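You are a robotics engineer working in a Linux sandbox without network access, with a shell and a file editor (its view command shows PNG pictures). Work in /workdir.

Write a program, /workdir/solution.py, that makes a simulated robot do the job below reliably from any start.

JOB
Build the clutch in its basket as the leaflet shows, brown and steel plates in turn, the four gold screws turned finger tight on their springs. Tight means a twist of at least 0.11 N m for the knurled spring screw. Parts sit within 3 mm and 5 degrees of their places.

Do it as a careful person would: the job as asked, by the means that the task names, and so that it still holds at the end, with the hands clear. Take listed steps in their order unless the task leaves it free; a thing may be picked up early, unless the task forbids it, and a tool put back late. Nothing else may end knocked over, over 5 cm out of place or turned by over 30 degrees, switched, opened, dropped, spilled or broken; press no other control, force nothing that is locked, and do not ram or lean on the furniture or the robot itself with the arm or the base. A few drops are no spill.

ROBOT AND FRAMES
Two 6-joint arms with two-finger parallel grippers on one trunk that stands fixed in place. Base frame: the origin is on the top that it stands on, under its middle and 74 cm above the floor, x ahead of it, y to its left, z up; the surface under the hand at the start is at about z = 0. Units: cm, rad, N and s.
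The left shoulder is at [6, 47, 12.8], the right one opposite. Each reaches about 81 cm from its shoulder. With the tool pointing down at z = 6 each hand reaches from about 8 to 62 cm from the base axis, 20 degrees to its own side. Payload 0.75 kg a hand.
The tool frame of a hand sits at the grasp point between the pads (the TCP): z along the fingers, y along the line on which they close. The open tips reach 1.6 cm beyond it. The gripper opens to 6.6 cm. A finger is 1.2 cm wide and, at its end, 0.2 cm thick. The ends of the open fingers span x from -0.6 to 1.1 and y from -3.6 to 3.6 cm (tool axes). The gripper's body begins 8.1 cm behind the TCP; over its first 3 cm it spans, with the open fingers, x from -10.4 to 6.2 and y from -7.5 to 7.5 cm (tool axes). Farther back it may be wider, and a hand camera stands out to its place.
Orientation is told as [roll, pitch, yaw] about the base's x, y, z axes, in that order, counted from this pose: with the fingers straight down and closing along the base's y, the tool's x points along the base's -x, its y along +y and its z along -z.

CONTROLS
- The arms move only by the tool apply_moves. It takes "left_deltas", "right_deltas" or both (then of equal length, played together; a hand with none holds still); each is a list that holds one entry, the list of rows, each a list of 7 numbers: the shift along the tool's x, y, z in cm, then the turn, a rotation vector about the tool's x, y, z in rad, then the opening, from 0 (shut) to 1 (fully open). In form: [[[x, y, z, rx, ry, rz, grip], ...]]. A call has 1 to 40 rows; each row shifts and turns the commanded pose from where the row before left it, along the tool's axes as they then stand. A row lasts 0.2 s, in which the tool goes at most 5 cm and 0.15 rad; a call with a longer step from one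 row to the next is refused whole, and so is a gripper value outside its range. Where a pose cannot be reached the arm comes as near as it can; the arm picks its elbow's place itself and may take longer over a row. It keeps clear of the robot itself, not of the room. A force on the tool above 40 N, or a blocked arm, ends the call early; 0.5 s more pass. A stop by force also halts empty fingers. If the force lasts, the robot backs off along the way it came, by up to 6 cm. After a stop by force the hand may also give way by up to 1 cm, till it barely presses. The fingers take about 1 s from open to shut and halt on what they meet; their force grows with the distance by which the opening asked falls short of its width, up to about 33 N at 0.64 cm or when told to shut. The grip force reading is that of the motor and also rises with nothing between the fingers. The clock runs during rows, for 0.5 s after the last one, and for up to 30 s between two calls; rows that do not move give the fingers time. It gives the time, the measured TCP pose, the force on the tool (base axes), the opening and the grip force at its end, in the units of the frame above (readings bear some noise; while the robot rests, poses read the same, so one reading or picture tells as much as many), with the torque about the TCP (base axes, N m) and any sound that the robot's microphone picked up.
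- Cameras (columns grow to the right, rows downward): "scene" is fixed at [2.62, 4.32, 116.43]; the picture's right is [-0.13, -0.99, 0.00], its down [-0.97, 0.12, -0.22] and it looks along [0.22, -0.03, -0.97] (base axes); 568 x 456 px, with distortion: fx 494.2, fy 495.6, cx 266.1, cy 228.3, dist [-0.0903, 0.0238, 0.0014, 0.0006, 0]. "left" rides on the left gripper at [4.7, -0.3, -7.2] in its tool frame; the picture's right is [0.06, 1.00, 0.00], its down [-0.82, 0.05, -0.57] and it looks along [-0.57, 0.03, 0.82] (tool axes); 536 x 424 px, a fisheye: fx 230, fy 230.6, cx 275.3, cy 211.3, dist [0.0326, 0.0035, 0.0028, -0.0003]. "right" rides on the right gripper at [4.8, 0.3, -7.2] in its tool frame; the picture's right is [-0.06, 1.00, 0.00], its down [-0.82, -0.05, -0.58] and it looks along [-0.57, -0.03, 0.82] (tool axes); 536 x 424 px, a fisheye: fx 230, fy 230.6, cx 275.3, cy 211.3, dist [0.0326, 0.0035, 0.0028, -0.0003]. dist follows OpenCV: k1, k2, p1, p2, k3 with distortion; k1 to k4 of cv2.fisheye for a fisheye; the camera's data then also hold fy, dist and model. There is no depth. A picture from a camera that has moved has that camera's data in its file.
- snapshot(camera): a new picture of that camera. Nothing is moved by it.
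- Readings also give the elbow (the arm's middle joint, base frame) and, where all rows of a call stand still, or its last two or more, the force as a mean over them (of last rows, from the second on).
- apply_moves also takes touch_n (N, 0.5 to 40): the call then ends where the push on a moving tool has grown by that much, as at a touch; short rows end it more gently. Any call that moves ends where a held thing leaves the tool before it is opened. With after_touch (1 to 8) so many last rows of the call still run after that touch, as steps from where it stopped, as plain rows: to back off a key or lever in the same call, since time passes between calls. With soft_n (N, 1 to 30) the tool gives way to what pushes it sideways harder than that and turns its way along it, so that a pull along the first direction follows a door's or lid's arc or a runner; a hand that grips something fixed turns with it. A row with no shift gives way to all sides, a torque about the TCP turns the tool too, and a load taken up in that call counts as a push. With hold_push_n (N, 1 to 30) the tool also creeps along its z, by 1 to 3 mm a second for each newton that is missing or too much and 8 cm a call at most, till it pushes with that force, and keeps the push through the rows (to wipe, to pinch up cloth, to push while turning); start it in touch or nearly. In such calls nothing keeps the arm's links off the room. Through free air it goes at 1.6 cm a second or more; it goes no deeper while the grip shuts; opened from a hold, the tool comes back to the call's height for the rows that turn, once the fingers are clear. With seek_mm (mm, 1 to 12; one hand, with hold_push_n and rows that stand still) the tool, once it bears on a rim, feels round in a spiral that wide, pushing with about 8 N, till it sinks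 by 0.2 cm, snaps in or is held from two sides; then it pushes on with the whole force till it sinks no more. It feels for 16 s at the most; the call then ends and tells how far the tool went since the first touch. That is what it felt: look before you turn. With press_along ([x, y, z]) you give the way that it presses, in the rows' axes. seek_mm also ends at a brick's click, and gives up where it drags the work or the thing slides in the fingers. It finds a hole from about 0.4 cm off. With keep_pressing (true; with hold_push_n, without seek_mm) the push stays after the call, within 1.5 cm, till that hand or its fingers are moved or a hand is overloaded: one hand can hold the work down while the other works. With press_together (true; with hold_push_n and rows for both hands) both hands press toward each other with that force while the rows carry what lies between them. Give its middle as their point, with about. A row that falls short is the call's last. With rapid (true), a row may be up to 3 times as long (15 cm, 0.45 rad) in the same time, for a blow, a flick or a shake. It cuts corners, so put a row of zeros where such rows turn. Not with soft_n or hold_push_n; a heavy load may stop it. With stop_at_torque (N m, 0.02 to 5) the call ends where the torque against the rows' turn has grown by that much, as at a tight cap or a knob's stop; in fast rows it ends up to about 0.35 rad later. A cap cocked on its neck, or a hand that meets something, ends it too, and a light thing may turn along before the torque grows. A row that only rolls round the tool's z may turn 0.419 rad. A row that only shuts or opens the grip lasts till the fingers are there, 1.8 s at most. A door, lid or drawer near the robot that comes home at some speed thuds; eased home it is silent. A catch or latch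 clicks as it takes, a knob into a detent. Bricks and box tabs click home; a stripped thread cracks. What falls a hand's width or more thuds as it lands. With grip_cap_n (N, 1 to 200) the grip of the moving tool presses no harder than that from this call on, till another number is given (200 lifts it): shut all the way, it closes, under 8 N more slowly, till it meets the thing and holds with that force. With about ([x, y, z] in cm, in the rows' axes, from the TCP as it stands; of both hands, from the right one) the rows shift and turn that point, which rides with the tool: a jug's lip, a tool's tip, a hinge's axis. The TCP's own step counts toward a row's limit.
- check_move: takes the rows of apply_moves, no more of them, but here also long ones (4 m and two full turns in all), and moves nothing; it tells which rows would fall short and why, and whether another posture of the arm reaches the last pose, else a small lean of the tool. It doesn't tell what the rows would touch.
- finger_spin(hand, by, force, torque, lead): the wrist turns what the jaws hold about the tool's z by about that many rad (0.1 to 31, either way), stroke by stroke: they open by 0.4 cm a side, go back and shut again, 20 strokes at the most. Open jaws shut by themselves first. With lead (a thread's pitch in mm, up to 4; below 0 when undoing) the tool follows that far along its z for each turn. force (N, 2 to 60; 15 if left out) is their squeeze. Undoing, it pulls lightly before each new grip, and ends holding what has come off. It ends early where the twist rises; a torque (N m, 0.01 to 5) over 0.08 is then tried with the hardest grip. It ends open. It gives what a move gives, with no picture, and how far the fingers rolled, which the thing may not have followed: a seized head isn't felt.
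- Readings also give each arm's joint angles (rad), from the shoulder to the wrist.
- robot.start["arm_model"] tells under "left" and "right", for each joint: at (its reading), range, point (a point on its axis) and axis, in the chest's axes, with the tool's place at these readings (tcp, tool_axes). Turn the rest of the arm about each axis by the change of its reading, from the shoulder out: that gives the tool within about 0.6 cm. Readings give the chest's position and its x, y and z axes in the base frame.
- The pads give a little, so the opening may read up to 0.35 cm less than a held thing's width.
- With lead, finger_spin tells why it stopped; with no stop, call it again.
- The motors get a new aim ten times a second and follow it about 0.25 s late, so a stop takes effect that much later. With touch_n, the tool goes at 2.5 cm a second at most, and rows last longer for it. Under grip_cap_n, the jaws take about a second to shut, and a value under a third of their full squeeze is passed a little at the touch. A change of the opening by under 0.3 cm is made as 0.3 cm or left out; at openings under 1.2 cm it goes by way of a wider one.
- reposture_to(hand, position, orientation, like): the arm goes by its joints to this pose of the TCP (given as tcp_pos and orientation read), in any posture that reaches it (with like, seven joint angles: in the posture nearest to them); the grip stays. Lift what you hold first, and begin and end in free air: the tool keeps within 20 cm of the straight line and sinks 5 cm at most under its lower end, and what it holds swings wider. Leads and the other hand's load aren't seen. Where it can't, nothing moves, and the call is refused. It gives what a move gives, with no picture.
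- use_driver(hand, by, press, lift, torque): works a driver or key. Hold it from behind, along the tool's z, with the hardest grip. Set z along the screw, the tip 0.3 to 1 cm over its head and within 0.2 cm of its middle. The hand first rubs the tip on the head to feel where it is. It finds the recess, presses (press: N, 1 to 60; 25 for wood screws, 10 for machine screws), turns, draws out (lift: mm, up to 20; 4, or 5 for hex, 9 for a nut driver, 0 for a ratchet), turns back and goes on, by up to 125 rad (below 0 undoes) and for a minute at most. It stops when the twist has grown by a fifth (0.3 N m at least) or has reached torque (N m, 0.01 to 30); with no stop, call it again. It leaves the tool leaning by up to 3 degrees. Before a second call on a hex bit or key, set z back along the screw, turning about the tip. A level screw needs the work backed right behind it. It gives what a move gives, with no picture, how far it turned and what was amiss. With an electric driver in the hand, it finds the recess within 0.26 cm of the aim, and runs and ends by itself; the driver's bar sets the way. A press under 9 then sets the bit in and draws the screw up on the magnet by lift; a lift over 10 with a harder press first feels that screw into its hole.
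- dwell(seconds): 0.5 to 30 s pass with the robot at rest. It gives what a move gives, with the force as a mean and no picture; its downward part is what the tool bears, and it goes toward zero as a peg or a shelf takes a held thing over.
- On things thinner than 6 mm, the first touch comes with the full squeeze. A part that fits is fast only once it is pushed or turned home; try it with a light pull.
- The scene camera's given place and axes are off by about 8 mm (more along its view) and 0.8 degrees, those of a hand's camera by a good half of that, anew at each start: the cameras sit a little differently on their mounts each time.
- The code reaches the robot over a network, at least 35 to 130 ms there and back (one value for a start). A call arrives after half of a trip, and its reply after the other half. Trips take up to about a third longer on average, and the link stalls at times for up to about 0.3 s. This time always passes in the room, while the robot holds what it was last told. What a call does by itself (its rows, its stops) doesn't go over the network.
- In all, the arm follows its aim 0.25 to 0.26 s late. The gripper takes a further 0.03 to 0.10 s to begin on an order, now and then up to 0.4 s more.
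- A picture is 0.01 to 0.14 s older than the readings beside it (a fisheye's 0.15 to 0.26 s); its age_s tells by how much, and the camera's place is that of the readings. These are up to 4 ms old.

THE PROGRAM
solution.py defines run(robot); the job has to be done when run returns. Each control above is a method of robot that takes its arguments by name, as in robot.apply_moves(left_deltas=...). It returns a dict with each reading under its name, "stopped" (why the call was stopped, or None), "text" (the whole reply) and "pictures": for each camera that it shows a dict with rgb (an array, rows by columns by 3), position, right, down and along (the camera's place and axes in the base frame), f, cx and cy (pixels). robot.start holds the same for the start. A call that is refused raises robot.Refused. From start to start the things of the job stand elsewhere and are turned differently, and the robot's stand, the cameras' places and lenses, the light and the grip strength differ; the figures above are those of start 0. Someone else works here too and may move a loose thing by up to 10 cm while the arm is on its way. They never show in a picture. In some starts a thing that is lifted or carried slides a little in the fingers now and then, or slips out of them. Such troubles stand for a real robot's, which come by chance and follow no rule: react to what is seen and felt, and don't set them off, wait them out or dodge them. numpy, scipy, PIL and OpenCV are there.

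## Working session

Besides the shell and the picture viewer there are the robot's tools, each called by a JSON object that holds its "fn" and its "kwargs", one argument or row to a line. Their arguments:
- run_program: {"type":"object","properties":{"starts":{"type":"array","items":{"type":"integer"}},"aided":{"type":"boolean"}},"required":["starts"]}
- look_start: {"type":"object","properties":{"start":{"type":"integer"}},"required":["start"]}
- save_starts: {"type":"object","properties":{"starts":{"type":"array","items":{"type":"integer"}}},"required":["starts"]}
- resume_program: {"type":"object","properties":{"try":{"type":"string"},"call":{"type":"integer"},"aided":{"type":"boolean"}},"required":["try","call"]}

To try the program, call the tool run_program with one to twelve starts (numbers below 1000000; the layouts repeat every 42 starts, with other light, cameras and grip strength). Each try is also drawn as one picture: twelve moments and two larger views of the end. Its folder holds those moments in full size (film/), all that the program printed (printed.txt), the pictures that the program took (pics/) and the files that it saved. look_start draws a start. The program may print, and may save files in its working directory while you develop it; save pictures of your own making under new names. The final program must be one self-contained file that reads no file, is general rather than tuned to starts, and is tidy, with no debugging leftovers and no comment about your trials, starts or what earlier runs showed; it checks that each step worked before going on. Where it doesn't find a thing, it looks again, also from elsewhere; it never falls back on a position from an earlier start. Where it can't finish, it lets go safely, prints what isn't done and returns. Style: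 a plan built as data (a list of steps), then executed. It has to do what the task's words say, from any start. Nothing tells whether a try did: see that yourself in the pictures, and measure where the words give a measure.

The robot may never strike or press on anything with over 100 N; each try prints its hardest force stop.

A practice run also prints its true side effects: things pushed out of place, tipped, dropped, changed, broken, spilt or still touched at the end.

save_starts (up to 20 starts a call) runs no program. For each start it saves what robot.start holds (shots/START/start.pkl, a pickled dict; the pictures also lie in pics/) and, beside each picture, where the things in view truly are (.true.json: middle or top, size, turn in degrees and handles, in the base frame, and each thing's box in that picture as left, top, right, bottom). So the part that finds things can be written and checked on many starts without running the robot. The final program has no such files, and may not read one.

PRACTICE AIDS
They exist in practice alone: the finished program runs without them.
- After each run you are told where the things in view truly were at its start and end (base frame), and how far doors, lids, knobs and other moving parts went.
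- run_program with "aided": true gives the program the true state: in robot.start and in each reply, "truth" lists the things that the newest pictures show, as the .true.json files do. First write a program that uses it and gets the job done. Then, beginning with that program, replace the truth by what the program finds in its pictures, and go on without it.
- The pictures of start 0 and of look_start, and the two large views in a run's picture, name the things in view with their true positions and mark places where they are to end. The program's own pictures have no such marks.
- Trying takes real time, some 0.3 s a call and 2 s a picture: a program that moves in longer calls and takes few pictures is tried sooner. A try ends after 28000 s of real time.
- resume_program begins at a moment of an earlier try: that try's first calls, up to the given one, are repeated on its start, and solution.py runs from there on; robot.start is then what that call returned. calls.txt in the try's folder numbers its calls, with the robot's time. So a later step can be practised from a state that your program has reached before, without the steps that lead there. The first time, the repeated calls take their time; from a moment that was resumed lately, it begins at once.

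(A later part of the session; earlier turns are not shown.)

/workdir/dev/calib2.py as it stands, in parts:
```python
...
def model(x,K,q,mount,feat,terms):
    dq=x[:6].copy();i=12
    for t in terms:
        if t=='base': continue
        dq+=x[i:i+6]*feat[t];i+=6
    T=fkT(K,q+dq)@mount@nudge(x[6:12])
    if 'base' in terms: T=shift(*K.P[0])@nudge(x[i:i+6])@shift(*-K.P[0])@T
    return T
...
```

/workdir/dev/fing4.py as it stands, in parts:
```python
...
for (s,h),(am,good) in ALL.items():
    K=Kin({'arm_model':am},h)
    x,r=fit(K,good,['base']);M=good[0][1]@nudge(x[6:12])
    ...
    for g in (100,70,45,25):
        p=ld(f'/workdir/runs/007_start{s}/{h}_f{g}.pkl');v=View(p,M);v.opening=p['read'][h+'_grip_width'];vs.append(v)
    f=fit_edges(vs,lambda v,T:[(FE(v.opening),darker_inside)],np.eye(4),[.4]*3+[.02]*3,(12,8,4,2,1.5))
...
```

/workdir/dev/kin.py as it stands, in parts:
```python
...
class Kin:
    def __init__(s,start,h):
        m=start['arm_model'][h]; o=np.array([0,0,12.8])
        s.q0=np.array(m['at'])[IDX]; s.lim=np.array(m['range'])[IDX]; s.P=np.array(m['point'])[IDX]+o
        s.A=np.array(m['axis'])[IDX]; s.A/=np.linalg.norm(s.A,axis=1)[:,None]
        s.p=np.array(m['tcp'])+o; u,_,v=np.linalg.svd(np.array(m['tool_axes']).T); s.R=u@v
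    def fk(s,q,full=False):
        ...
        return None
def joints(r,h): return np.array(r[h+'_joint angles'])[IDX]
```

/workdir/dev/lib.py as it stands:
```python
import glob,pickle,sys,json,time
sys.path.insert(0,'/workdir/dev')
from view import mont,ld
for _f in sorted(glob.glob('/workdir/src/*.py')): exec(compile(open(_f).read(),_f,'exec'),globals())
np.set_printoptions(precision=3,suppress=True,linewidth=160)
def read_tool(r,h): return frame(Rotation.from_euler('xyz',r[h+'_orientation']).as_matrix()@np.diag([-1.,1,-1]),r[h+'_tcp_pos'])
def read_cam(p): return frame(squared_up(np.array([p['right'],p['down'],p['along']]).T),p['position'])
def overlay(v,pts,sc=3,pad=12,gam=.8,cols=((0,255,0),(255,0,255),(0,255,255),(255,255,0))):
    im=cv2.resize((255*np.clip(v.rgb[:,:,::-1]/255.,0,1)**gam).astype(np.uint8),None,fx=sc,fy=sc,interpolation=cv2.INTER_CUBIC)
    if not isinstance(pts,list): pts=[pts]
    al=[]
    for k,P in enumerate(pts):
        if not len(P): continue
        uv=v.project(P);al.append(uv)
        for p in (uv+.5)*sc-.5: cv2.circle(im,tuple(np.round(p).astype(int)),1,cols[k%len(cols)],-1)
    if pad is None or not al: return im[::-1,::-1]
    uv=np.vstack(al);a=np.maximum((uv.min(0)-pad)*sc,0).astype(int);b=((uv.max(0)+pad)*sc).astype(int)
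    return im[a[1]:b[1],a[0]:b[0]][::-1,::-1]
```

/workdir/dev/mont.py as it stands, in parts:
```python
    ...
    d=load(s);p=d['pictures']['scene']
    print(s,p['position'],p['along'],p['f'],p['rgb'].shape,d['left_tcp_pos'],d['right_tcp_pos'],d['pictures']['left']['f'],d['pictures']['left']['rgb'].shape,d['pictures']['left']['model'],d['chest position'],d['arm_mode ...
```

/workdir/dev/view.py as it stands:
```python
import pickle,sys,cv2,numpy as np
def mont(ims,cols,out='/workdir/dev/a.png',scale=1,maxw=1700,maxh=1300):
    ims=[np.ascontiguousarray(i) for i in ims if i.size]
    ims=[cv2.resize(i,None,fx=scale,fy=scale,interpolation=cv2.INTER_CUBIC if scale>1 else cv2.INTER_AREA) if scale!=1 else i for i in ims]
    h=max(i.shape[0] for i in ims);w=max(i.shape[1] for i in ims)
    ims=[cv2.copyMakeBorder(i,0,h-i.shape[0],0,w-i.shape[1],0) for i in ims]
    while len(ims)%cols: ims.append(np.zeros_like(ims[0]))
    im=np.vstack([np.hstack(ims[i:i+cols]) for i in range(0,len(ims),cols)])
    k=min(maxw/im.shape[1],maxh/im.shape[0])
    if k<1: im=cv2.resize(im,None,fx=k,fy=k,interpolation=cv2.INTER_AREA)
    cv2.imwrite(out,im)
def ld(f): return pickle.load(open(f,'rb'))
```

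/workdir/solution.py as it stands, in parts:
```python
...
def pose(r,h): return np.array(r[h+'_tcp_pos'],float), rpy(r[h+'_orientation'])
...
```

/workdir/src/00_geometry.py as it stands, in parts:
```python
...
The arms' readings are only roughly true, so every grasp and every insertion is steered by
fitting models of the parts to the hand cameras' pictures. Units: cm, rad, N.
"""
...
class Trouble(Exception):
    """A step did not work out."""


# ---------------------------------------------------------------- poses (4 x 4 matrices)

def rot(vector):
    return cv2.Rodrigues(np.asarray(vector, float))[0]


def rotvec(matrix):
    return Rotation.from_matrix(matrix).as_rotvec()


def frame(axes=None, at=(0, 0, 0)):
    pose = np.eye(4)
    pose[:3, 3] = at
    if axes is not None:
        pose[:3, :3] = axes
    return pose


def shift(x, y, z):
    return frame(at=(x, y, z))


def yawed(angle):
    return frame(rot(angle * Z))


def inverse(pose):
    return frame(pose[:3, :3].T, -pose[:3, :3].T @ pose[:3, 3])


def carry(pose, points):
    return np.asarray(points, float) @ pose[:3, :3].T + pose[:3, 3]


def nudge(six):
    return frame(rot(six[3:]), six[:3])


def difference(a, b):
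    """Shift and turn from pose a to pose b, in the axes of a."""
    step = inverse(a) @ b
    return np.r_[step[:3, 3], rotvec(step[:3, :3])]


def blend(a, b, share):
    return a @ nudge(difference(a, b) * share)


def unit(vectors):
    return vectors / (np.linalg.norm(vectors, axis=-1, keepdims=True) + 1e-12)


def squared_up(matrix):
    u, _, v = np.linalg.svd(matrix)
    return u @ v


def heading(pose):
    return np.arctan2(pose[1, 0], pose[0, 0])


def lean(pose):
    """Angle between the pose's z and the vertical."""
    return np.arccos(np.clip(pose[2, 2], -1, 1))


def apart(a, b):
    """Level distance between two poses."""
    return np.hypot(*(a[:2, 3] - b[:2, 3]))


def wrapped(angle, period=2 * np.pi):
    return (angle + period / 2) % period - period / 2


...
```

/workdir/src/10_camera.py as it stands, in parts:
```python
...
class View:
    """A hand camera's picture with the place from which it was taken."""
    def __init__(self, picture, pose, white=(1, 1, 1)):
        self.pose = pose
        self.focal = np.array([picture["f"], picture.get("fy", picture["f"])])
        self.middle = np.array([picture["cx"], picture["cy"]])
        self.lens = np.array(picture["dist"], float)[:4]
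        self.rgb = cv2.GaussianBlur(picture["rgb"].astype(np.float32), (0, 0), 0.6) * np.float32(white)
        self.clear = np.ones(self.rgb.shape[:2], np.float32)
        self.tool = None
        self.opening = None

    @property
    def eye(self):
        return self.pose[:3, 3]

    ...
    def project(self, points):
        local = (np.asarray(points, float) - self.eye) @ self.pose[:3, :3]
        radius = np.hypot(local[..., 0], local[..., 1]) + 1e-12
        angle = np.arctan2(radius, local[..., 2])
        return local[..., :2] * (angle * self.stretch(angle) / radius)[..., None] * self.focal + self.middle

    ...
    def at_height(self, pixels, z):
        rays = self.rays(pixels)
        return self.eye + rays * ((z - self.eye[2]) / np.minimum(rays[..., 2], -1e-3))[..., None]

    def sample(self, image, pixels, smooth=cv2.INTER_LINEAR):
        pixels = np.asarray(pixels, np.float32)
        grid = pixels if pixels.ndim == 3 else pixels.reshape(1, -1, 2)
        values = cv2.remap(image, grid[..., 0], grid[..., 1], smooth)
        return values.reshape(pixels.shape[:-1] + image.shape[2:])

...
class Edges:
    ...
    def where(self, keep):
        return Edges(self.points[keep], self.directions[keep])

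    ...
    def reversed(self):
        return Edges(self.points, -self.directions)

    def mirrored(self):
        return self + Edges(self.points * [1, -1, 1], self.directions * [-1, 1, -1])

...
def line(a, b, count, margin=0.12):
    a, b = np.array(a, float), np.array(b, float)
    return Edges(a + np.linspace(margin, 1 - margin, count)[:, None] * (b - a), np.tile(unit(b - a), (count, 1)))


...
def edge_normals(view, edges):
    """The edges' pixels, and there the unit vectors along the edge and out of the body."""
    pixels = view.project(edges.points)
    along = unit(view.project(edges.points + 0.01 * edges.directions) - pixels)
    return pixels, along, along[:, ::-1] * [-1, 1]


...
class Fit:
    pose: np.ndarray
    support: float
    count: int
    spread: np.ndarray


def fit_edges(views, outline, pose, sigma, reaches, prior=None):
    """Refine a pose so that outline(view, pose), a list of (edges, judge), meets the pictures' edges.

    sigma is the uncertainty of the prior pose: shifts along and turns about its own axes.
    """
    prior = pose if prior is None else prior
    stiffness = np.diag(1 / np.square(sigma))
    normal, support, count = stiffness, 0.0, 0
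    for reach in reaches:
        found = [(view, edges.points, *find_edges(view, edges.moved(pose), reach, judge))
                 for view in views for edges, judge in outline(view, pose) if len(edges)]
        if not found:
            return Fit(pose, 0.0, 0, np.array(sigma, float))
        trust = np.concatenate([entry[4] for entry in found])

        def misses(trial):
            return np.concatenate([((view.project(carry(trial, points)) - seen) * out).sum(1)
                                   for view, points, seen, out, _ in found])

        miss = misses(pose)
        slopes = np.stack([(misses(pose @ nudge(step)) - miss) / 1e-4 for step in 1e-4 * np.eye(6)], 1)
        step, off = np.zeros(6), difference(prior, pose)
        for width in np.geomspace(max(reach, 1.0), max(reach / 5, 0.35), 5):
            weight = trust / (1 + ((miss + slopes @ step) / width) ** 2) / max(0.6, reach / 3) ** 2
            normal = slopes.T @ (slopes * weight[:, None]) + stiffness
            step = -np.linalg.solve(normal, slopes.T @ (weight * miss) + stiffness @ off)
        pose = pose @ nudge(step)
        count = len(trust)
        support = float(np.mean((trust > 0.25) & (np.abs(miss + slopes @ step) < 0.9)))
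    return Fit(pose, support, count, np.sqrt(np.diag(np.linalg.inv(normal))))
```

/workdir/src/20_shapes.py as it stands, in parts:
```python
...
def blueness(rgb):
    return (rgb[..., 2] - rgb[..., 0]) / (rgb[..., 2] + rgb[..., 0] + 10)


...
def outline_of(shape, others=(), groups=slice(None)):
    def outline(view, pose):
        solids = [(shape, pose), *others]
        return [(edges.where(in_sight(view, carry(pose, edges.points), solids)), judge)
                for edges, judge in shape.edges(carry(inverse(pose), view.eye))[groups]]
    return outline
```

View /workdir/dev/a.png

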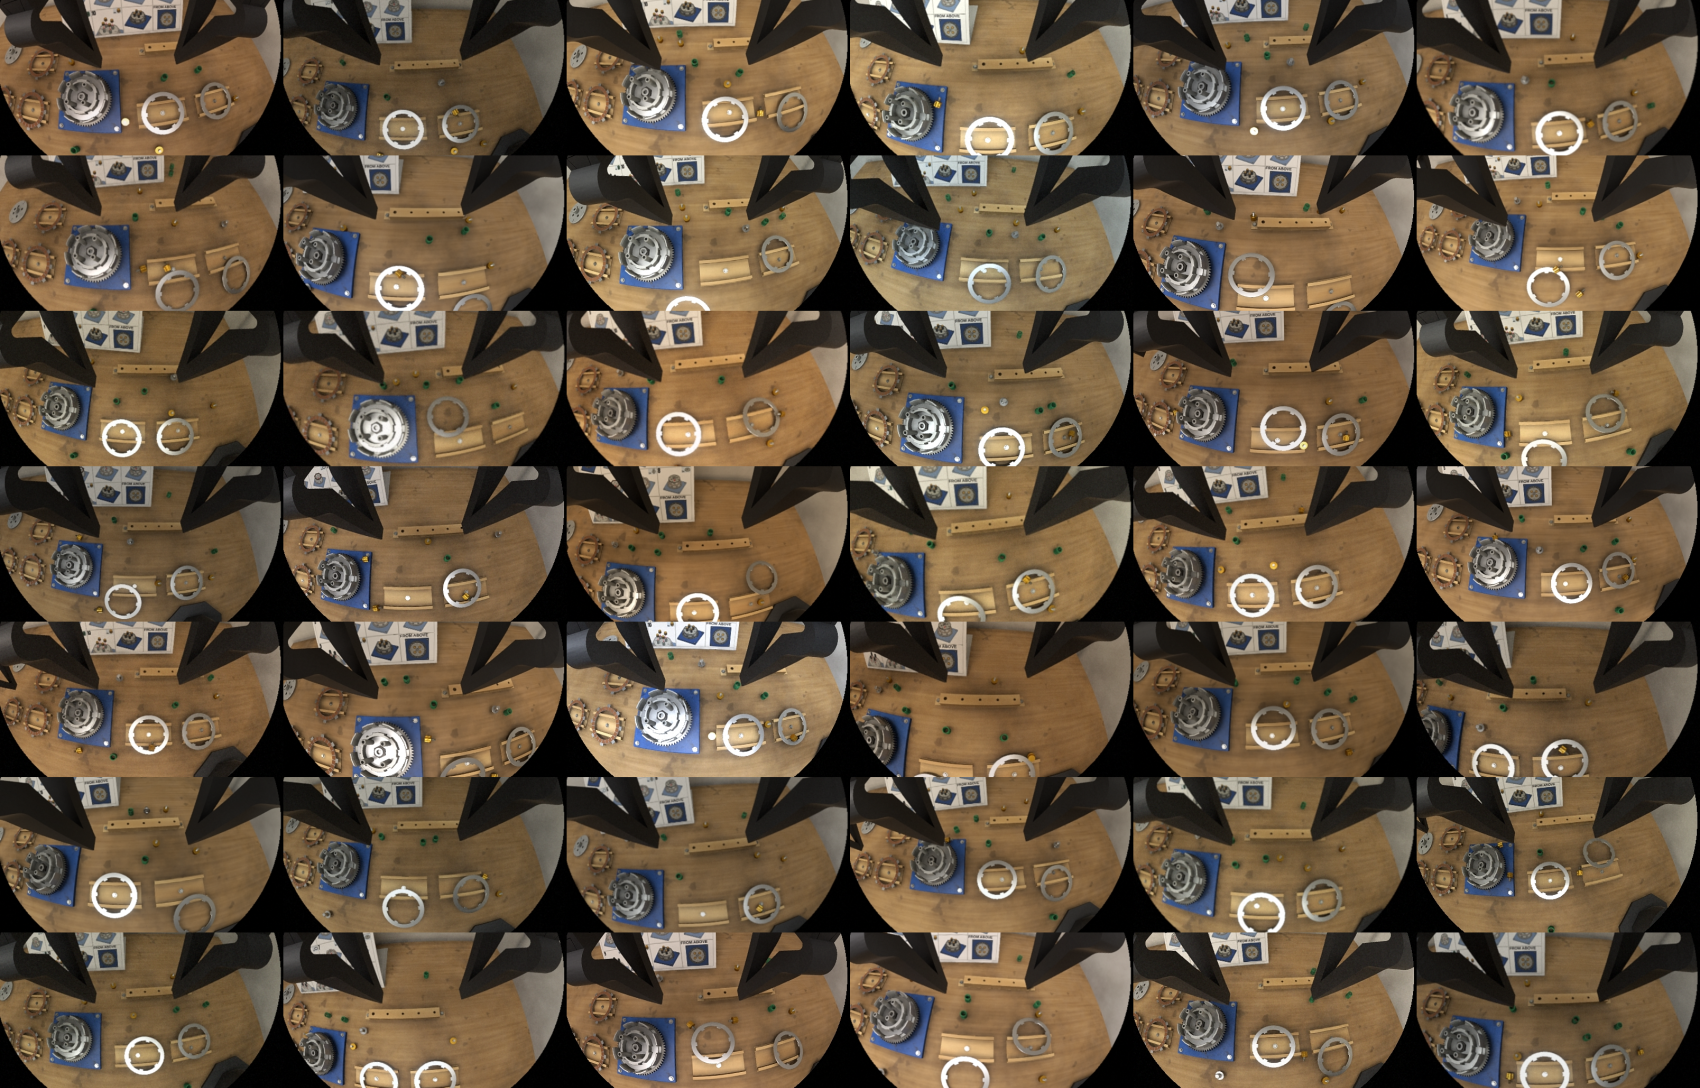

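```bash
cd /workdir && cat > src/30_arm.py <<'E'
# ---------------------------------------------------------------- the hand

FULL_OPENING = 6.6
TIP = np.array([0.32, 0.0, 1.61])
TIP_NEAR, TIP_FAR = np.array([0.81, 0, 1.615]), np.array([-0.167, 0, 1.6])
FINGER_FAR, FINGER_NEAR = np.array([-2.39, 0.614, -4.47]), np.array([1.345, 1.349, -1.07])
TIP_BACK = TIP_NEAR + 0.182 * Y
DOWN = np.diag([-1.0, 1.0, -1.0])


def finger_edges(opening):
    edges = line(TIP_FAR, TIP_NEAR, 5, 0.2) + line(FINGER_FAR, TIP_FAR, 24, 0.06) + line(TIP_BACK, FINGER_NEAR, 12, 0.1)
    return edges.reversed().moved(shift(0, opening / 2, 0)).mirrored()


def mask_hand(view, tool, opening):
    """Mark where the picture shows neither the fingers nor the rim of the lens."""
    root = TIP_FAR + 1.5 * (FINGER_FAR - TIP_FAR)
    knuckle = TIP_BACK + 1.8 * (FINGER_NEAR - TIP_BACK)
    corners = np.array([root, TIP_FAR, TIP_NEAR, TIP_BACK, knuckle, knuckle + [1.5, 0.5, 0], knuckle + [1.5, 40, 0], root + 40 * Y, root])
    border = np.vstack([np.linspace(a, b, 24) for a, b in zip(corners, corners[1:])]) + opening / 2 * Y
    clear = np.zeros(view.clear.shape, np.uint8)
    cv2.circle(clear, tuple(int(c) for c in view.middle), int(1.16 * view.focal[0]), 1, -1)
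    clear[int(view.project(carry(tool, root))[1]):] = 0
    for side in (1, -1):
        cv2.fillPoly(clear, [np.rint(view.project(carry(tool, border * [1, side, 1]))).astype(np.int32)], 0)
    view.clear = cv2.erode(clear, cv2.getStructuringElement(cv2.MORPH_ELLIPSE, (7, 7)), borderValue=0).astype(np.float32)


def camera_mount(picture, reading, opening):
    """The camera's pose in the tool frame, from where the fingers lie in its picture."""
    axes = squared_up(np.array([picture["right"], picture["down"], picture["along"]], float).T)
    view = View(picture, inverse(reading) @ frame(axes, picture["position"]))
    edges = finger_edges(opening)
    out = edge_normals(view, edges)[2]
    shade = np.log(view.rgb.mean(2) + 10)
    best, best_score = None, -np.inf
    steps = np.arange(-1.69, 1.7, 0.13)
    for z in steps:
        shifts = np.stack(np.meshgrid(steps, steps, [z]), -1).reshape(-1, 3)
        pixels = view.project(edges.points + shifts[:, None])
        score = np.clip(view.sample(shade, pixels + 2 * out) - view.sample(shade, pixels - 2 * out), -0.3, 0.5).mean(1)
        if score.max() > best_score:
            best, best_score = shifts[score.argmax()], score.max()
    fit = fit_edges([view], lambda *_: [(edges, darker_inside)], shift(*best), [0.5] * 3 + [0.006] * 3, (4, 2, 1.5, 1.5), np.eye(4))
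    return inverse(fit.pose) @ view.pose, fit.support


# ---------------------------------------------------------------- the arms

JOINTS = [0, 1, 3, 4, 5, 6]
TICK = 0.00175


def angle_about(axis, a, b):
    return np.arctan2(axis @ cross(a, b), a @ b - (a @ axis) * (b @ axis))


class Linkage:
    """An arm's ideal geometry: waist, shoulder, elbow and a ball wrist."""

    def __init__(self, model, chest):
        self.rest = np.array(model["at"])[JOINTS]
        self.limits = np.array(model["range"])[JOINTS]
        self.points = carry(chest, np.array(model["point"])[JOINTS])
        self.axes = unit(np.array(model["axis"])[JOINTS]) @ chest[:3, :3].T
        self.rest_tool = chest @ frame(squared_up(np.array(model["tool_axes"], float).T), model["tcp"])

    def links(self, angles):
        moved = [np.eye(4)]
        for point, axis, angle in zip(self.points, self.axes, angles - self.rest):
            turn = rot(axis * angle)
            moved.append(moved[-1] @ frame(turn, point - turn @ point))
        return moved[1:]

    def tool(self, angles):
        return self.links(angles)[-1] @ self.rest_tool

    def solve(self, pose):
        """Joint angles for a tool pose, elbow up and wrist bent down; None beyond the reach."""
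        waist, lift, bend, twist, pitch, roll = self.axes
        shoulder, elbow, wrist = self.points[[1, 2, 4]]
        motion = pose @ inverse(self.rest_tool)
        goal, upper, fore = carry(motion, wrist) - shoulder, elbow - shoulder, wrist - elbow
        cosine = (goal @ goal - upper @ upper - fore @ fore) / (2 * np.sqrt((upper @ upper) * (fore @ fore)))
        if abs(cosine) > 1:
            return None
        first = angle_about(waist, wrist - shoulder, goal)
        third = np.arccos(cosine) - angle_about(bend, upper, fore)
        second = angle_about(lift, upper + rot(bend * third) @ fore, rot(-waist * first) @ goal)
        left = (rot(waist * first) @ rot(lift * second) @ rot(bend * third)).T @ motion[:3, :3]
        fifth = np.arccos(np.clip(-twist @ left @ roll, -1, 1)) - np.arccos(-twist @ roll)
        fifth *= np.sign(angle_about(pitch, -twist, roll))
        fourth = angle_about(twist, rot(pitch * fifth) @ roll, left @ roll)
        sixth = angle_about(roll, pitch, (rot(twist * fourth) @ rot(pitch * fifth)).T @ left @ pitch)
        return wrapped(self.rest + np.array([first, second, third, fourth, fifth, sixth]))


class Arm:
    """One arm: where its hand truly is, and how to bring it somewhere in spite of the joints' friction."""
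    ERROR_SIZES = np.r_[0.03, 0.012, 0.012, 0.06, 0.05, 0.06, 2.0, 2.0, 0.3, 0.008, 0.008, 0.008, 0.06, 0.06, 0.08, 0.004, 0.004, 0.004]

    def __init__(self, robot, side):
        self.robot, self.side = robot, side
        start = robot.start
        chest = frame(squared_up(np.array(start["chest axes"], float).T), start["chest position"])
        self.linkage = Linkage(start["arm_model"][side], chest)
        self.set_errors(np.zeros(18))
        self.note(start)
        self.aim = self.angles.copy()
        self.sag = np.zeros(6)
        self.friction = np.array([0.003, 0.010, 0.010, 0.003, 0.003, 0.004])
        self.grip = 1.0
        self.white = np.ones(3)
        self.mount, self.mount_support = camera_mount(start["pictures"][side], self.linkage.tool(self.angles), self.opening)

    def set_errors(self, errors):
        """Offsets of the joints' readings, of the arm's foot and of the fingers."""
        self.errors = errors
        foot = frame(at=self.linkage.points[0])
        self.foot = foot @ nudge(errors[6:12]) @ inverse(foot)
        self.hand = nudge(errors[12:])

    def note(self, reply):
        self.reply = reply
        self.angles = np.array(reply[self.side + "_joint angles"], float)[JOINTS]
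        self.opening = float(reply[self.side + "_grip_width"])

    def tool_at(self, angles):
        return self.foot @ self.linkage.tool(angles + self.errors[:6]) @ self.hand

    @property
    def tool(self):
        return self.tool_at(self.angles)

    @property
    def shoulder(self):
        return carry(self.foot, self.linkage.points[1])

    def solve(self, pose):
        """The joints' readings at a true tool pose, or None where the arm cannot work well."""
        angles = self.linkage.solve(inverse(self.foot) @ pose @ inverse(self.hand))
        if angles is None:
            return None
        angles = wrapped(angles - self.errors[:6])
        low, high = self.linkage.limits.T
        fits = np.all((angles > low + 0.05) & (angles < high - 0.05)) and angles[2] > 0.45 and angles[4] > 0.25
        return angles if fits else None

    def view_from(self, picture):
        view = View(picture, self.tool @ self.mount, self.white)
        view.tool, view.angles = self.tool, self.angles
        mask_hand(view, view.tool, self.opening)
        return view

    def look(self):
        return self.view_from(self.robot.snapshot(camera=self.side)["pictures"][self.side])

    def send(self, rows, **options):
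        self.note(self.robot.apply_moves(**{self.side + "_deltas": [[[*map(float, row), self.grip] for row in rows]]}, **options))
        return self.reply["stopped"]

    def play(self, aims, pause=1):
        """Command a series of joint angles, one row each."""
        poses = [self.linkage.tool(angles) for angles in (self.aim, *aims)]
        rows = [difference(a, b) for a, b in zip(poses, poses[1:])] + [np.zeros(6)] * pause
        for first in range(0, len(rows), 40):
            stopped = self.send(rows[first:first + 40])
            if stopped:
                self.aim = self.angles + self.sag
                raise Stopped(f"the {self.side} arm was stopped: {stopped}")
        self.aim = np.array(aims[-1])

    def follow(self, path, pace=4.0, pause=1):
        """Go through joint postures, leading each joint by its friction; pace is in cm a row."""
        began, aims, last, lead = self.angles, [], self.angles, np.zeros(6)
        for angles in path:
            lead = self.friction * np.sign(angles - last) * (np.abs(angles - last) > 0.55 * TICK)
            before, after = aims[-1] if aims else self.aim, angles + self.sag + lead
            taken_up = last + self.sag + lead
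            if np.abs(taken_up - before).max() > 0.004 and np.abs(after - taken_up).max() > 0.02:
                aims += self.spaced(before, taken_up, 4.0)
            aims += self.spaced(aims[-1] if aims else self.aim, after, pace)
            began, last = last, angles
        self.play(aims, pause)
        lag = self.aim - self.angles
        moved = (self.angles - began) * np.sign(lead) > 1.5 * TICK
        self.sag = np.where(moved, lag - lead, np.clip(self.sag, lag - self.friction, lag + self.friction))

    def spaced(self, a, b, pace):
        rough = [self.linkage.tool(a + (b - a) * share) for share in np.linspace(0, 1, 7)]
        steps = np.array([difference(p, q) for p, q in zip(rough, rough[1:])])
        longest = max(np.linalg.norm(steps[:, :3], axis=1).max() / pace, np.linalg.norm(steps[:, 3:], axis=1).max() / min(0.13, 0.06 * pace))
        count = max(1, int(np.ceil(6 * longest)))
        return [a + (b - a) * (k + 1) / count for k in range(count)]

    def line_to(self, pose):
        """Postures along the straight way to a pose, or None where a part of it is out of reach."""
        start = self.tool
        step = difference(start, pose)
        count = int(np.ceil(max(np.linalg.norm(step[:3]) / 1.5, np.linalg.norm(step[3:]) / 0.12, 1e-3)))
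        path = [self.solve(blend(start, pose, (k + 1) / count)) for k in range(count)]
        if any(angles is None for angles in path) or np.abs(np.diff([self.angles, *path], axis=0)).max() > 0.8:
            return None
        return path

    def miss(self, pose):
        """How far the fingertips are from a pose, counting a turn as it shows 2 cm away."""
        step = difference(self.tool @ frame(at=TIP), pose @ frame(at=TIP))
        return np.linalg.norm(step[:3]) + 2 * max(0.0, np.linalg.norm(step[3:]) - 0.008)

    def move(self, pose, within=0.3, tries=4, pace=2.0):
        """Go straight to a pose and correct until the readings show it; tells whether they do."""
        for attempt in range(tries):
            if self.miss(pose) <= (within if attempt else min(within, 0.05)):
                return True
            path = self.line_to(pose)
            if path is None:
                raise Trouble(f"the {self.side} arm cannot reach a pose")
            self.follow(path, pace if attempt == 0 else 0.5)
        return self.miss(pose) <= within

    def set_opening(self, width, **options):
        self.grip = float(np.clip(width / FULL_OPENING, 0, 1))
        self.send([np.zeros(6)], **options)
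E
python - <<'E'
import re
p='/workdir/src/00_geometry.py';s=open(p).read()
s=s.replace('''    """A step did not work out."""
''','''    """A step did not work out."""


class Stopped(Trouble):
    """The robot ended a move early."""
''')
s=s.replace('''def rotvec(matrix):
    return Rotation.from_matrix(matrix).as_rotvec()
''','''def rotvec(matrix):
    skew = np.array([matrix[2, 1] - matrix[1, 2], matrix[0, 2] - matrix[2, 0], matrix[1, 0] - matrix[0, 1]]) / 2
    sine, cosine = np.sqrt(skew @ skew), (np.trace(matrix) - 1) / 2
    if cosine < -0.9:
        return Rotation.from_matrix(matrix).as_rotvec()
    return skew * (np.arctan2(sine, cosine) / sine if sine > 1e-12 else 1.0)


def cross(a, b):
    return np.array([a[1] * b[2] - a[2] * b[1], a[2] * b[0] - a[0] * b[2], a[0] * b[1] - a[1] * b[0]])
''')
open(p,'w').write(s)
p='/workdir/src/10_camera.py';s=open(p).read()
s=s.replace("        self.tool = None\n        self.opening = None\n","        self.tool = self.angles = None\n")
s=s.replace('''    count: int
    spread: np.ndarray
''','''    count: int
    covariance: np.ndarray

    @property
    def spread(self):
        return np.sqrt(np.diag(self.covariance))
''').replace("return Fit(pose, 0.0, 0, np.array(sigma, float))","return Fit(pose, 0.0, 0, np.diag(np.square(sigma)))").replace("np.sqrt(np.diag(np.linalg.inv(normal))))","np.linalg.inv(normal))")
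open(p,'w').write(s)
E
cd dev && cat > t.py <<'E'
from lib import *
class R: pass
rng=np.random.default_rng(0);ims=[]
for s in (0,7,26):
    r=R();r.start=ld(f'/workdir/shots/{s}/start.pkl')
    for h in('left','right'):
        t=time.time();a=Arm(r,h);t1=time.time()-t
        e=0;t=time.time()
        for k in range(200):
            q=np.array([rng.uniform(-1,1.8),rng.uniform(-.5,1.1),rng.uniform(.5,2.5),rng.uniform(-1.5,1.5),rng.uniform(.3,2.1),rng.uniform(-3,3)])
            T=a.tool_at(q)
            if (a.linkage.links(q)[2]@np.r_[a.linkage.points[4],1])[2]<-5: continue
            p=a.solve(T)
            if p is not None: e=max(e,np.abs(difference(T,a.tool_at(p))).max())
            else: print('none',q)
        print(s,h,a.mount[:3,3],a.mount_support,round(t1,2),e,(time.time()-t)/200,difference(read_tool(r.start,h),a.tool))
        v=a.view_from(r.start['pictures'][h]);im=(255*(v.rgb[:,:,::-1]/255)**.5).astype(np.uint8);im[v.clear==0,2]//=3;ims.append(im[::-1,::-1])
mont(ims,3)
E
python t.py | tail -20
```

```text
0 left [ 4.956 -0.455 -8.175] 0.9878048780487805 0.1 0.013846787130596283 0.00034831523895263673 [ 0.022 -0.025 -0.044  0.001  0.    -0.002]
0 right [ 5.076  0.406 -7.985] 0.9878048780487805 0.1 0.007260615184637942 0.0003488767147064209 [ 0.042 -0.03  -0.035 -0.001 -0.001 -0.001]
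7 left [ 4.586  0.024 -6.723] 1.0 0.1 0.008386911861224533 0.00035516738891601564 [ 0.005 -0.012 -0.065  0.001 -0.001  0.   ]
7 right [ 4.714  0.206 -6.334] 1.0 0.1 0.023080256373432917 0.0003643488883972168 [ 0.001  0.027  0.04  -0.     0.    -0.001]
26 left [ 4.209 -0.027 -6.697] 0.9878048780487805 0.11 0.01005870222689964 0.00036945343017578123 [ 0.013 -0.012 -0.012 -0.     0.    -0.   ]
26 right [ 4.934  0.18  -7.651] 1.0 0.1 0.013319253974174217 0.0003726065158843994 [ 0.002  0.009 -0.01  -0.002  0.002  0.001]
```

View /workdir/dev/a.png

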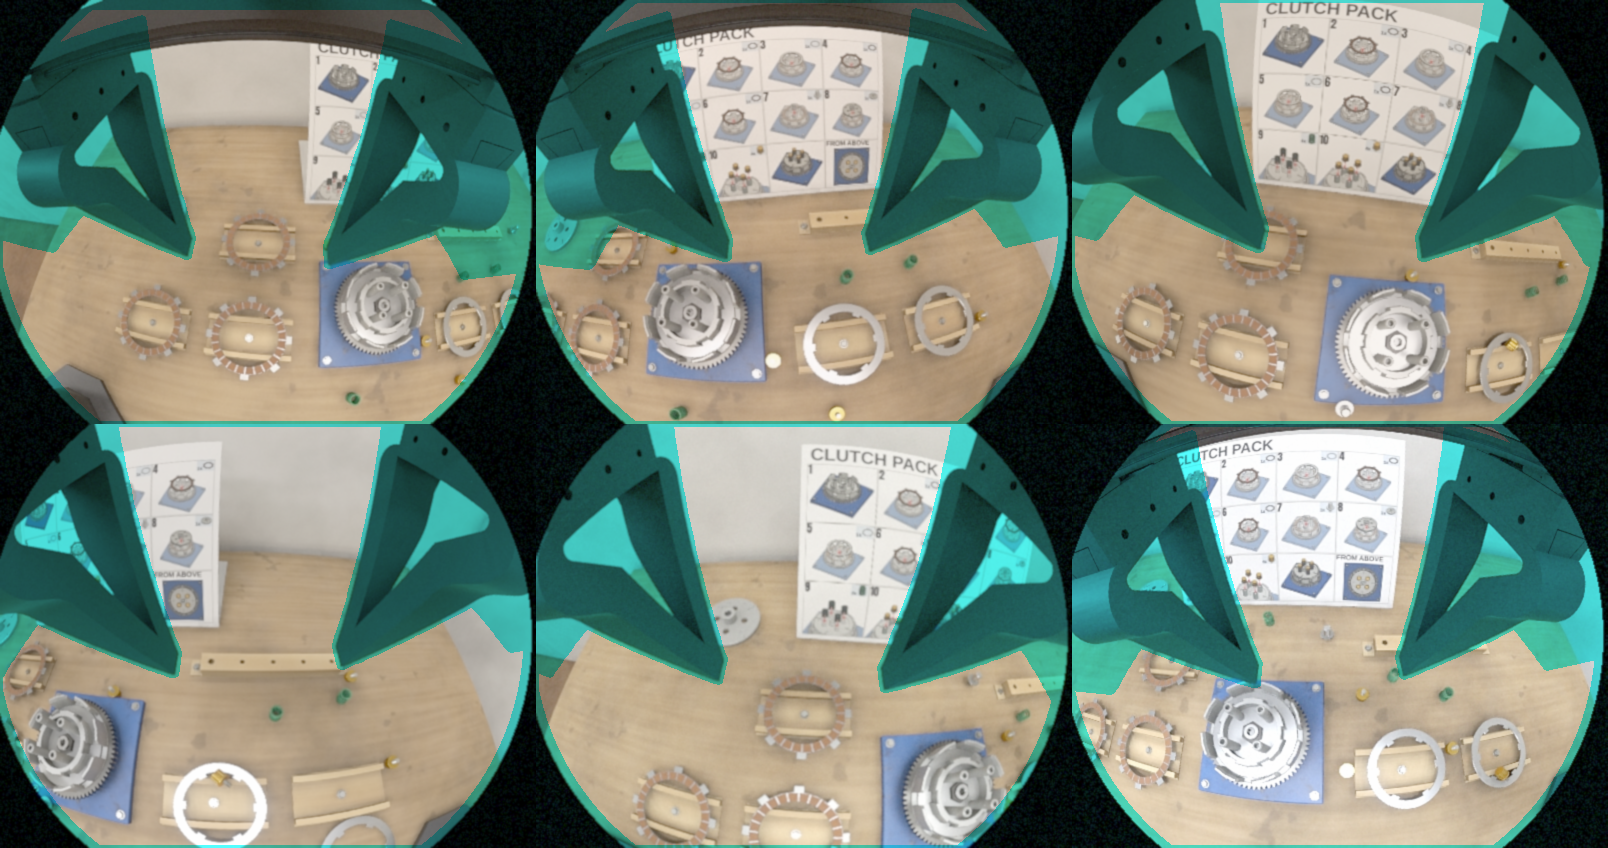

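```bash
cd /workdir && sed -i 's/clear\[int(view.project(carry(tool, root))\[1\]):\] = 0/clear[int(view.project(carry(tool, FINGER_FAR))[1]):] = 0/' src/30_arm.py && cat >> src/30_arm.py <<'E'

    def swing(self, angles, pause=2):
        self.follow([angles], 4.0, pause)

    def look_pose(self, target, azimuth, slant, distance, aside=0.0):
        """The tool pose that has a point in the free part of the picture."""
        axes = hand_axes(azimuth, slant)
        return frame(axes, target - axes @ (self.mount[:3, 3] + distance * unit(np.array([-0.12, aside, 1]))))

    def bearing(self, point):
        return np.arctan2(*(point[:2] - self.shoulder[:2])[::-1])

    def feel_friction(self):
        """Rock all joints to and fro: their lag tells the friction and the sag."""
        middle, lags = self.aim.copy(), []
        for side in (1, -1, 1, -1):
            goal = middle + 0.035 * side
            self.play([self.aim + (goal - self.aim) * share for share in (0.4, 0.7, 0.9, 1.0)], 2)
            lags.append(self.aim - self.angles)
        forth, back = lags[2], (lags[1] + lags[3]) / 2
        self.friction = np.clip(0.85 * (forth - back) / 2, 0.0, 0.025)
        self.sag = (forth + back) / 2
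E
python - <<'E'
p='/workdir/src/30_arm.py';s=open(p).read()
s=s.replace('''def finger_edges(''','''def hand_axes(azimuth, slant=0.0):
    """The camera looks toward azimuth; with slant the fingers point that way too."""
    return rot(azimuth * Z) @ rot(-slant * Y) @ DOWN


def finger_edges(''')
open(p,'w').write(s)
E
cat > src/40_calibration.py <<'E'
# ---------------------------------------------------------------- calibration on the clutch

def fit_clutch_roughly(view, guess):
    wide = [3, 3, 2, 0.08, 0.08, 0.15]
    fit = fit_edges([view], outline_of(Clutch, groups=slice(1)), guess, wide, (36, 24, 14, 8, 4, 3))
    fits = [fit_edges([view], outline_of(Clutch), fit.pose @ yawed(turn), wide, (4, 3, 2, 1.5)) for turn in (0, np.pi / 2)]
    return max(fits, key=lambda fit: fit.support)


def find_clutch(view):
    """Try the model on every patch of blue."""
    blue = (blueness(view.rgb) > 0.12) & (view.clear > 0) & (view.rgb.max(2) > 30)
    patches, count = ndimage.label(ndimage.binary_closing(ndimage.binary_opening(blue), iterations=4))
    fits = []
    for patch in np.argsort(-np.bincount(patches.ravel(), minlength=count + 1)[1:])[:4] + 1:
        places = view.at_height(np.argwhere(patches == patch)[:, ::-1], BASE_TOP)[:, :2]
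        middle, _, degrees = cv2.minAreaRect(places.astype(np.float32))
        for turn in (0.0, wrapped(np.radians(degrees), np.pi / 2)):
            fits.append(fit_clutch_roughly(view, shift(*middle, 0) @ yawed(turn)))
    fits = [fit for fit in fits if fit.support > 0.6 and fit.count > 200 and lean(fit.pose) < 0.25]
    return max(fits, key=lambda fit: fit.support, default=None)


@dataclass
class Sighting:
    """The clutch as one picture shows it, in the tool frame."""
    angles: np.ndarray
    pose: np.ndarray
    weight: np.ndarray

    @classmethod
    def of(cls, view, fit):
        covariance = 4 * fit.covariance + np.diag(np.square([0.03] * 3 + [0.0015] * 3))
        return cls(view.angles, inverse(view.tool) @ fit.pose, np.linalg.inv(np.linalg.cholesky(covariance)))


def calibrate(arm, sightings, clutch, clutch_known):
    """Fit the arm's errors, and the clutch's place unless it is known, to the sightings."""
    sizes = arm.ERROR_SIZES if clutch_known else np.r_[arm.ERROR_SIZES[:6], 0.3, 0.3, arm.ERROR_SIZES[8:]]

    def placed(values):
        return clutch if clutch_known else shift(*values[18:20], 0) @ yawed(values[20])

    def misses(values):
        arm.set_errors(values[:18].copy())
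        seen = [s.weight @ difference(s.pose, inverse(arm.tool_at(s.angles)) @ placed(values)) for s in sightings]
        return np.concatenate([*seen, values[:18] / sizes])

    first = arm.errors if clutch_known else np.r_[arm.errors, clutch[:2, 3], heading(clutch)]
    best = least_squares(misses, first, loss="soft_l1", f_scale=3.0, x_scale="jac", max_nfev=12).x
    return placed(best), np.sqrt(np.mean(misses(best)[:-18] ** 2))


def varied(postures, count):
    """The first posture and others that differ most from each other, in a handy order."""
    scaled = np.array(postures) * [3, 2, 1.5, 1.5, 1.5, 0.6]
    chosen = [0]
    while len(chosen) < min(count, len(postures)):
        chosen.append(int(np.linalg.norm(scaled[:, None] - scaled[chosen], axis=2).min(1).argmax()))
    ordered = [chosen.pop(0)]
    while chosen:
        ordered.append(min(chosen, key=lambda k: np.abs(postures[k] - postures[ordered[-1]]).max()))
        chosen.remove(ordered[-1])
    return [postures[k] for k in ordered]
E
cat > dev/rec.py <<'E'
# ---- dev recorder
import pickle as _pk, time as _time
class Recorder:
    def __init__(s,robot):
        s._r=robot; s.start=robot.start; s.Refused=robot.Refused; s.log=[]; s.truth=robot.start.get('truth'); s.t=0
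    @staticmethod
    def pack(r):
        r=dict(r)
        if r.get('pictures'):
            r['pictures']={k:{**p,'rgb':cv2.imencode('.png',p['rgb'])[1]} for k,p in r['pictures'].items()}
        return r
    def __getattr__(s,name):
        def call(**kw):
            try: r=getattr(s._r,name)(**kw)
            except s.Refused as e:
                s.log.append((name,kw,str(e))); raise
            s.log.append((name,kw,s.pack(r))); s.t=r.get('t',s.t)
            if r.get('truth'): s.truth=r['truth']
            return r
        return call
    def save(s): _pk.dump((s.pack(s.start),s.log),open('rec.pkl','wb'))
_run=run
def run(robot):
    global REC
    np.set_printoptions(precision=2,suppress=True,linewidth=170)
    REC=r=Recorder(robot)
    try: _run(r)
    finally: r.save(); print('calls',len(r.log),'pics',sum(l[0]=='snapshot' for l in r.log),'cpu',round(_time.process_time()))
E
cat > dev/build.py <<'E'
import sys,glob
parts=[open(f).read().strip('\n') for f in sorted(glob.glob('/workdir/src/*.py'))]
args=sys.argv[1:]
if args!=['final']:
    parts+=[open(f'/workdir/dev/{a}.py').read() for a in args]+[open('/workdir/dev/rec.py').read()]
open('/workdir/solution.py','w').write('\n\n\n'.join(parts)+'\n')
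compile(open('/workdir/solution.py').read(),'solution','exec')
E
cat >> dev/lib.py <<'E'
def unpack(r):
    if isinstance(r,str): return r
    r=dict(r)
    if r.get('pictures'): r['pictures']={k:{**p,'rgb':cv2.imdecode(p['rgb'],-1)} for k,p in r['pictures'].items()}
    return r
class EndOfReplay(BaseException): pass
class Replay:
    class Refused(Exception): pass
    def __init__(s,d,stop=None):
        d=sorted(glob.glob(f'/workdir/runs/{d}*'))[0] if '/' not in d else d
        st,s.log=ld(d+'/rec.pkl'); s.start=unpack(st); s.i=0; s.stop=stop; s.truth=s.start.get('truth'); s.t=0; s.dir=d
    def __getattr__(s,name):
        def call(**kw):
            if s.i>=len(s.log) or s.i==s.stop: raise EndOfReplay()
            n,k,r=s.log[s.i]
            if n!=name or (k.keys()!=kw.keys()) or k.get('camera')!=kw.get('camera'): raise EndOfReplay(f'diverged at {s.i}: {n} vs {name}')
            s.i+=1
            if isinstance(r,str): raise s.Refused(r)
            s.t=r.get('t',s.t)
            if r.get('truth'): s.truth=r['truth']
            return unpack(r)
        return call
def bgr(v,gam=.8): return (255*np.clip(v.rgb[::-1,::-1,::-1]/255.,0,1)**gam).astype(np.uint8)
E
cat > dev/xbase.py <<'E'
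import pickle
VIEWS={}
def keep(name,v): VIEWS[name]=v; return v
def dump():
    pickle.dump({k:dict(v.__dict__,rgb=v.rgb.astype(np.float16),clear=v.clear>0) for k,v in VIEWS.items()},open('views.pkl','wb'))
def park(a):
    s=1 if a.side=='left' else -1
    a.swing(a.solve(frame(hand_axes(0),(24,s*45,24))))
def setup(robot,sides=('right','left'),n=9):
    arms={s:Arm(robot,s) for s in('left','right')}
    fits=[find_clutch(a.view_from(robot.start['pictures'][s])) for s,a in arms.items()]
    f=max([f for f in fits if f],key=lambda f:f.support)
    clutch=shift(*f.pose[:2,3],0)@yawed(wrapped(heading(f.pose),np.pi))
    for a in arms.values(): a.feel_friction(); print(a.side,'friction',a.friction*1e3,'sag',a.sag*1e3)
    park(arms[[s for s in arms if s!=sides[0]][0]])
    for s in sides:
        a=arms[s];c=clutch[:3,3]+3*Z;out=a.bearing(c)
        poses=[a.look_pose(c,out+az,sl,d,asd) for sl in(.2,.45,0,.75,-.3) for az in(0,.8,-.8,1.6,-1.6,2.5,-2.5) for d in(27,23) for asd in(0,.3,-.3)]
        qs=[a.solve(p) for p in poses if carry(p,TIP)[2]>13 and carry(p,(0,0,-10))[0]<c[0]+12 and np.hypot(*carry(p,(0,0,-10))[:2])>20]
        qs=[q for q in qs if q is not None and q[2]>.6 and q[2]<2.4]
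        S=[]
        for q in varied(qs,n):
            a.swing(q);v=a.look();f=fit_clutch_roughly(v,clutch)
            if f.support>.7:
                S.append(Sighting.of(v,f));e=difference(clutch,f.pose);clutch,rms=calibrate(a,S,clutch,s!=sides[0])
                print(s,'pred',e[:3],np.degrees(wrapped(e[3:],np.pi)),round(f.support,2),round(rms,2),'land',(a.angles-q)*1e3)
            else: print(s,'bad',f.support,f.count)
        print(s,'errors',np.degrees(a.errors[:6]),a.errors[6:9],np.degrees(a.errors[9:12]),a.errors[12:15],np.degrees(a.errors[15:]))
        if s!=sides[-1]: park(a)
    print('clutch',clutch[:3,3],np.degrees(heading(clutch)))
    return arms,clutch
def truth_to_world(robot,clutch):
    br=[t['centre'] for t in robot.start['truth'] if 'brown' in t['name']]
    return clutch@shift(-min(t[0] for t in br)-4.5,19-min(t[1] for t in br),0)
def goto(a,pose,high=14):
    t=a.tool
    if carry(t,TIP)[2]<high-1 and apart(t,pose)>3: a.move(shift(0,0,high-carry(t,TIP)[2])@t,2,1,4)
    up=shift(0,0,max(0,high-carry(pose,TIP)[2]))@pose
    q=a.solve(up)
    if apart(a.tool,pose)>3 or np.linalg.norm(difference(a.tool,pose)[3:])>.5: a.swing(q if q is not None else a.solve(pose))
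    a.move(pose,.3,2,3)
E
cat > dev/x1.py <<'E'
def run(robot):
    arms,clutch=setup(robot,('left','right'))
    W=truth_to_world(robot,clutch);L,R=arms['left'],arms['right']
    T={}
    for t in robot.start['truth']: T.setdefault(t['name'].split()[0]+t['name'].split()[-1],[]).append(carry(W,t['centre']))
    print(T)
    def tour(a,name,c,views):
        for k,(az,sl,d) in enumerate(views):
            p=a.look_pose(c,a.bearing(c)+az,sl,d)
            if a.solve(p) is None: print('no',name,k); continue
            goto(a,p,10);a.send([np.zeros(6)]);keep(f'{name}{k}',a.look())
    near=[(0,.1,13),(1.5,.6,11),(0,.85,10),(-1.5,.85,10),(-2.6,.4,12)]
    rel=lambda x,y,z:carry(clutch,(x,y,z))
    tour(R,'screw',carry(W,(27.2,-42.6,1.2)),[(0,.1,13),(.3,.85,10),(1.5,.85,10),(2.6,.6,11)])
    tour(R,'lifter',T['clutchlifter'][0],[(0,.1,14),(1.5,.8,11),(0,.85,11),(.7,.5,12)])
    tour(R,'spring',carry(W,(38.8,-31.9,1.2)),[(0,.1,13),(-1.2,.8,11),(1.2,.8,12)])
    tour(R,'rack',rel(15,-29,1),[(0,.2,22),(-.8,.7,20),(1.2,.6,22)])
    tour(R,'steel',rel(-4.5,-19,1),[(0,0,16),(0,.7,15),(-1.2,.8,16),(1.2,.7,16)])
    # fine positioning test
    base=frame(hand_axes(np.pi/2),rel(0,-5,13));goto(R,base);rng=np.random.default_rng(0)
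    for k in range(14):
        goal=shift(*rng.normal(0,(.25,.25,.25) if k%2 else (1,1,1)))@base;o=[]
        for i in range(4):
            R.move(goal,.04,1,2 if i==0 else .5);o.append(round(R.miss(goal),2))
        print('fine',o,end=' ')
    print()
    print('sag',R.sag*1e3)
    p=R.linkage.tool(R.angles);q=R.angles
    r=robot.reposture_to(hand='right',position=[float(x) for x in p[:3,3]],orientation=[float(x) for x in Rotation.from_matrix(p[:3,:3]@DOWN).as_euler('xyz')]);R.note(r)
    print('repost',(R.angles-q)*1e3,r['t'],r['text'][:300]);R.aim=q;R.feel_friction();print(R.friction*1e3,R.sag*1e3)
    park(R)
    tour(L,'press',T['pressureplate'][0],[(0,0,16),(0,.85,14),(-1.2,.8,14),(1.4,.6,14)])
    tour(L,'brown',rel(-4.5,19,1),[(0,0,17),(0,.7,15),(1.3,.8,16)])
    for k,(y,az) in enumerate([(30,-.3),(12,0)]):
        goto(L,frame(hand_axes(az,.5),(30,y,26)));L.send([np.zeros(6)]);keep(f'leaf{k}',L.look())
    park(L)
    # look at the right hand from the left camera
    for k,(az,op) in enumerate([(0,3),(np.pi/2,3),(np.pi,3),(np.pi/4,3)]):
        R.swing(R.solve(frame(hand_axes(az),(28,-8,20))));R.set_opening(op)
        for j,(sl,d,h) in enumerate([(1.3,22,4),(1.3,16,1)]):
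            L.swing(L.solve(L.look_pose(R.tool[:3,3]+h*Z,-np.pi/2,sl,d)));v=keep(f'hand{k}{j}',L.look());v.other=R.tool
        L.swing(L.solve(L.look_pose(R.tool[:3,3]+4*Z,-np.pi/2,1.3,26)))
    dump()
E
python dev/build.py xbase x1
```

```text
(no output)
```

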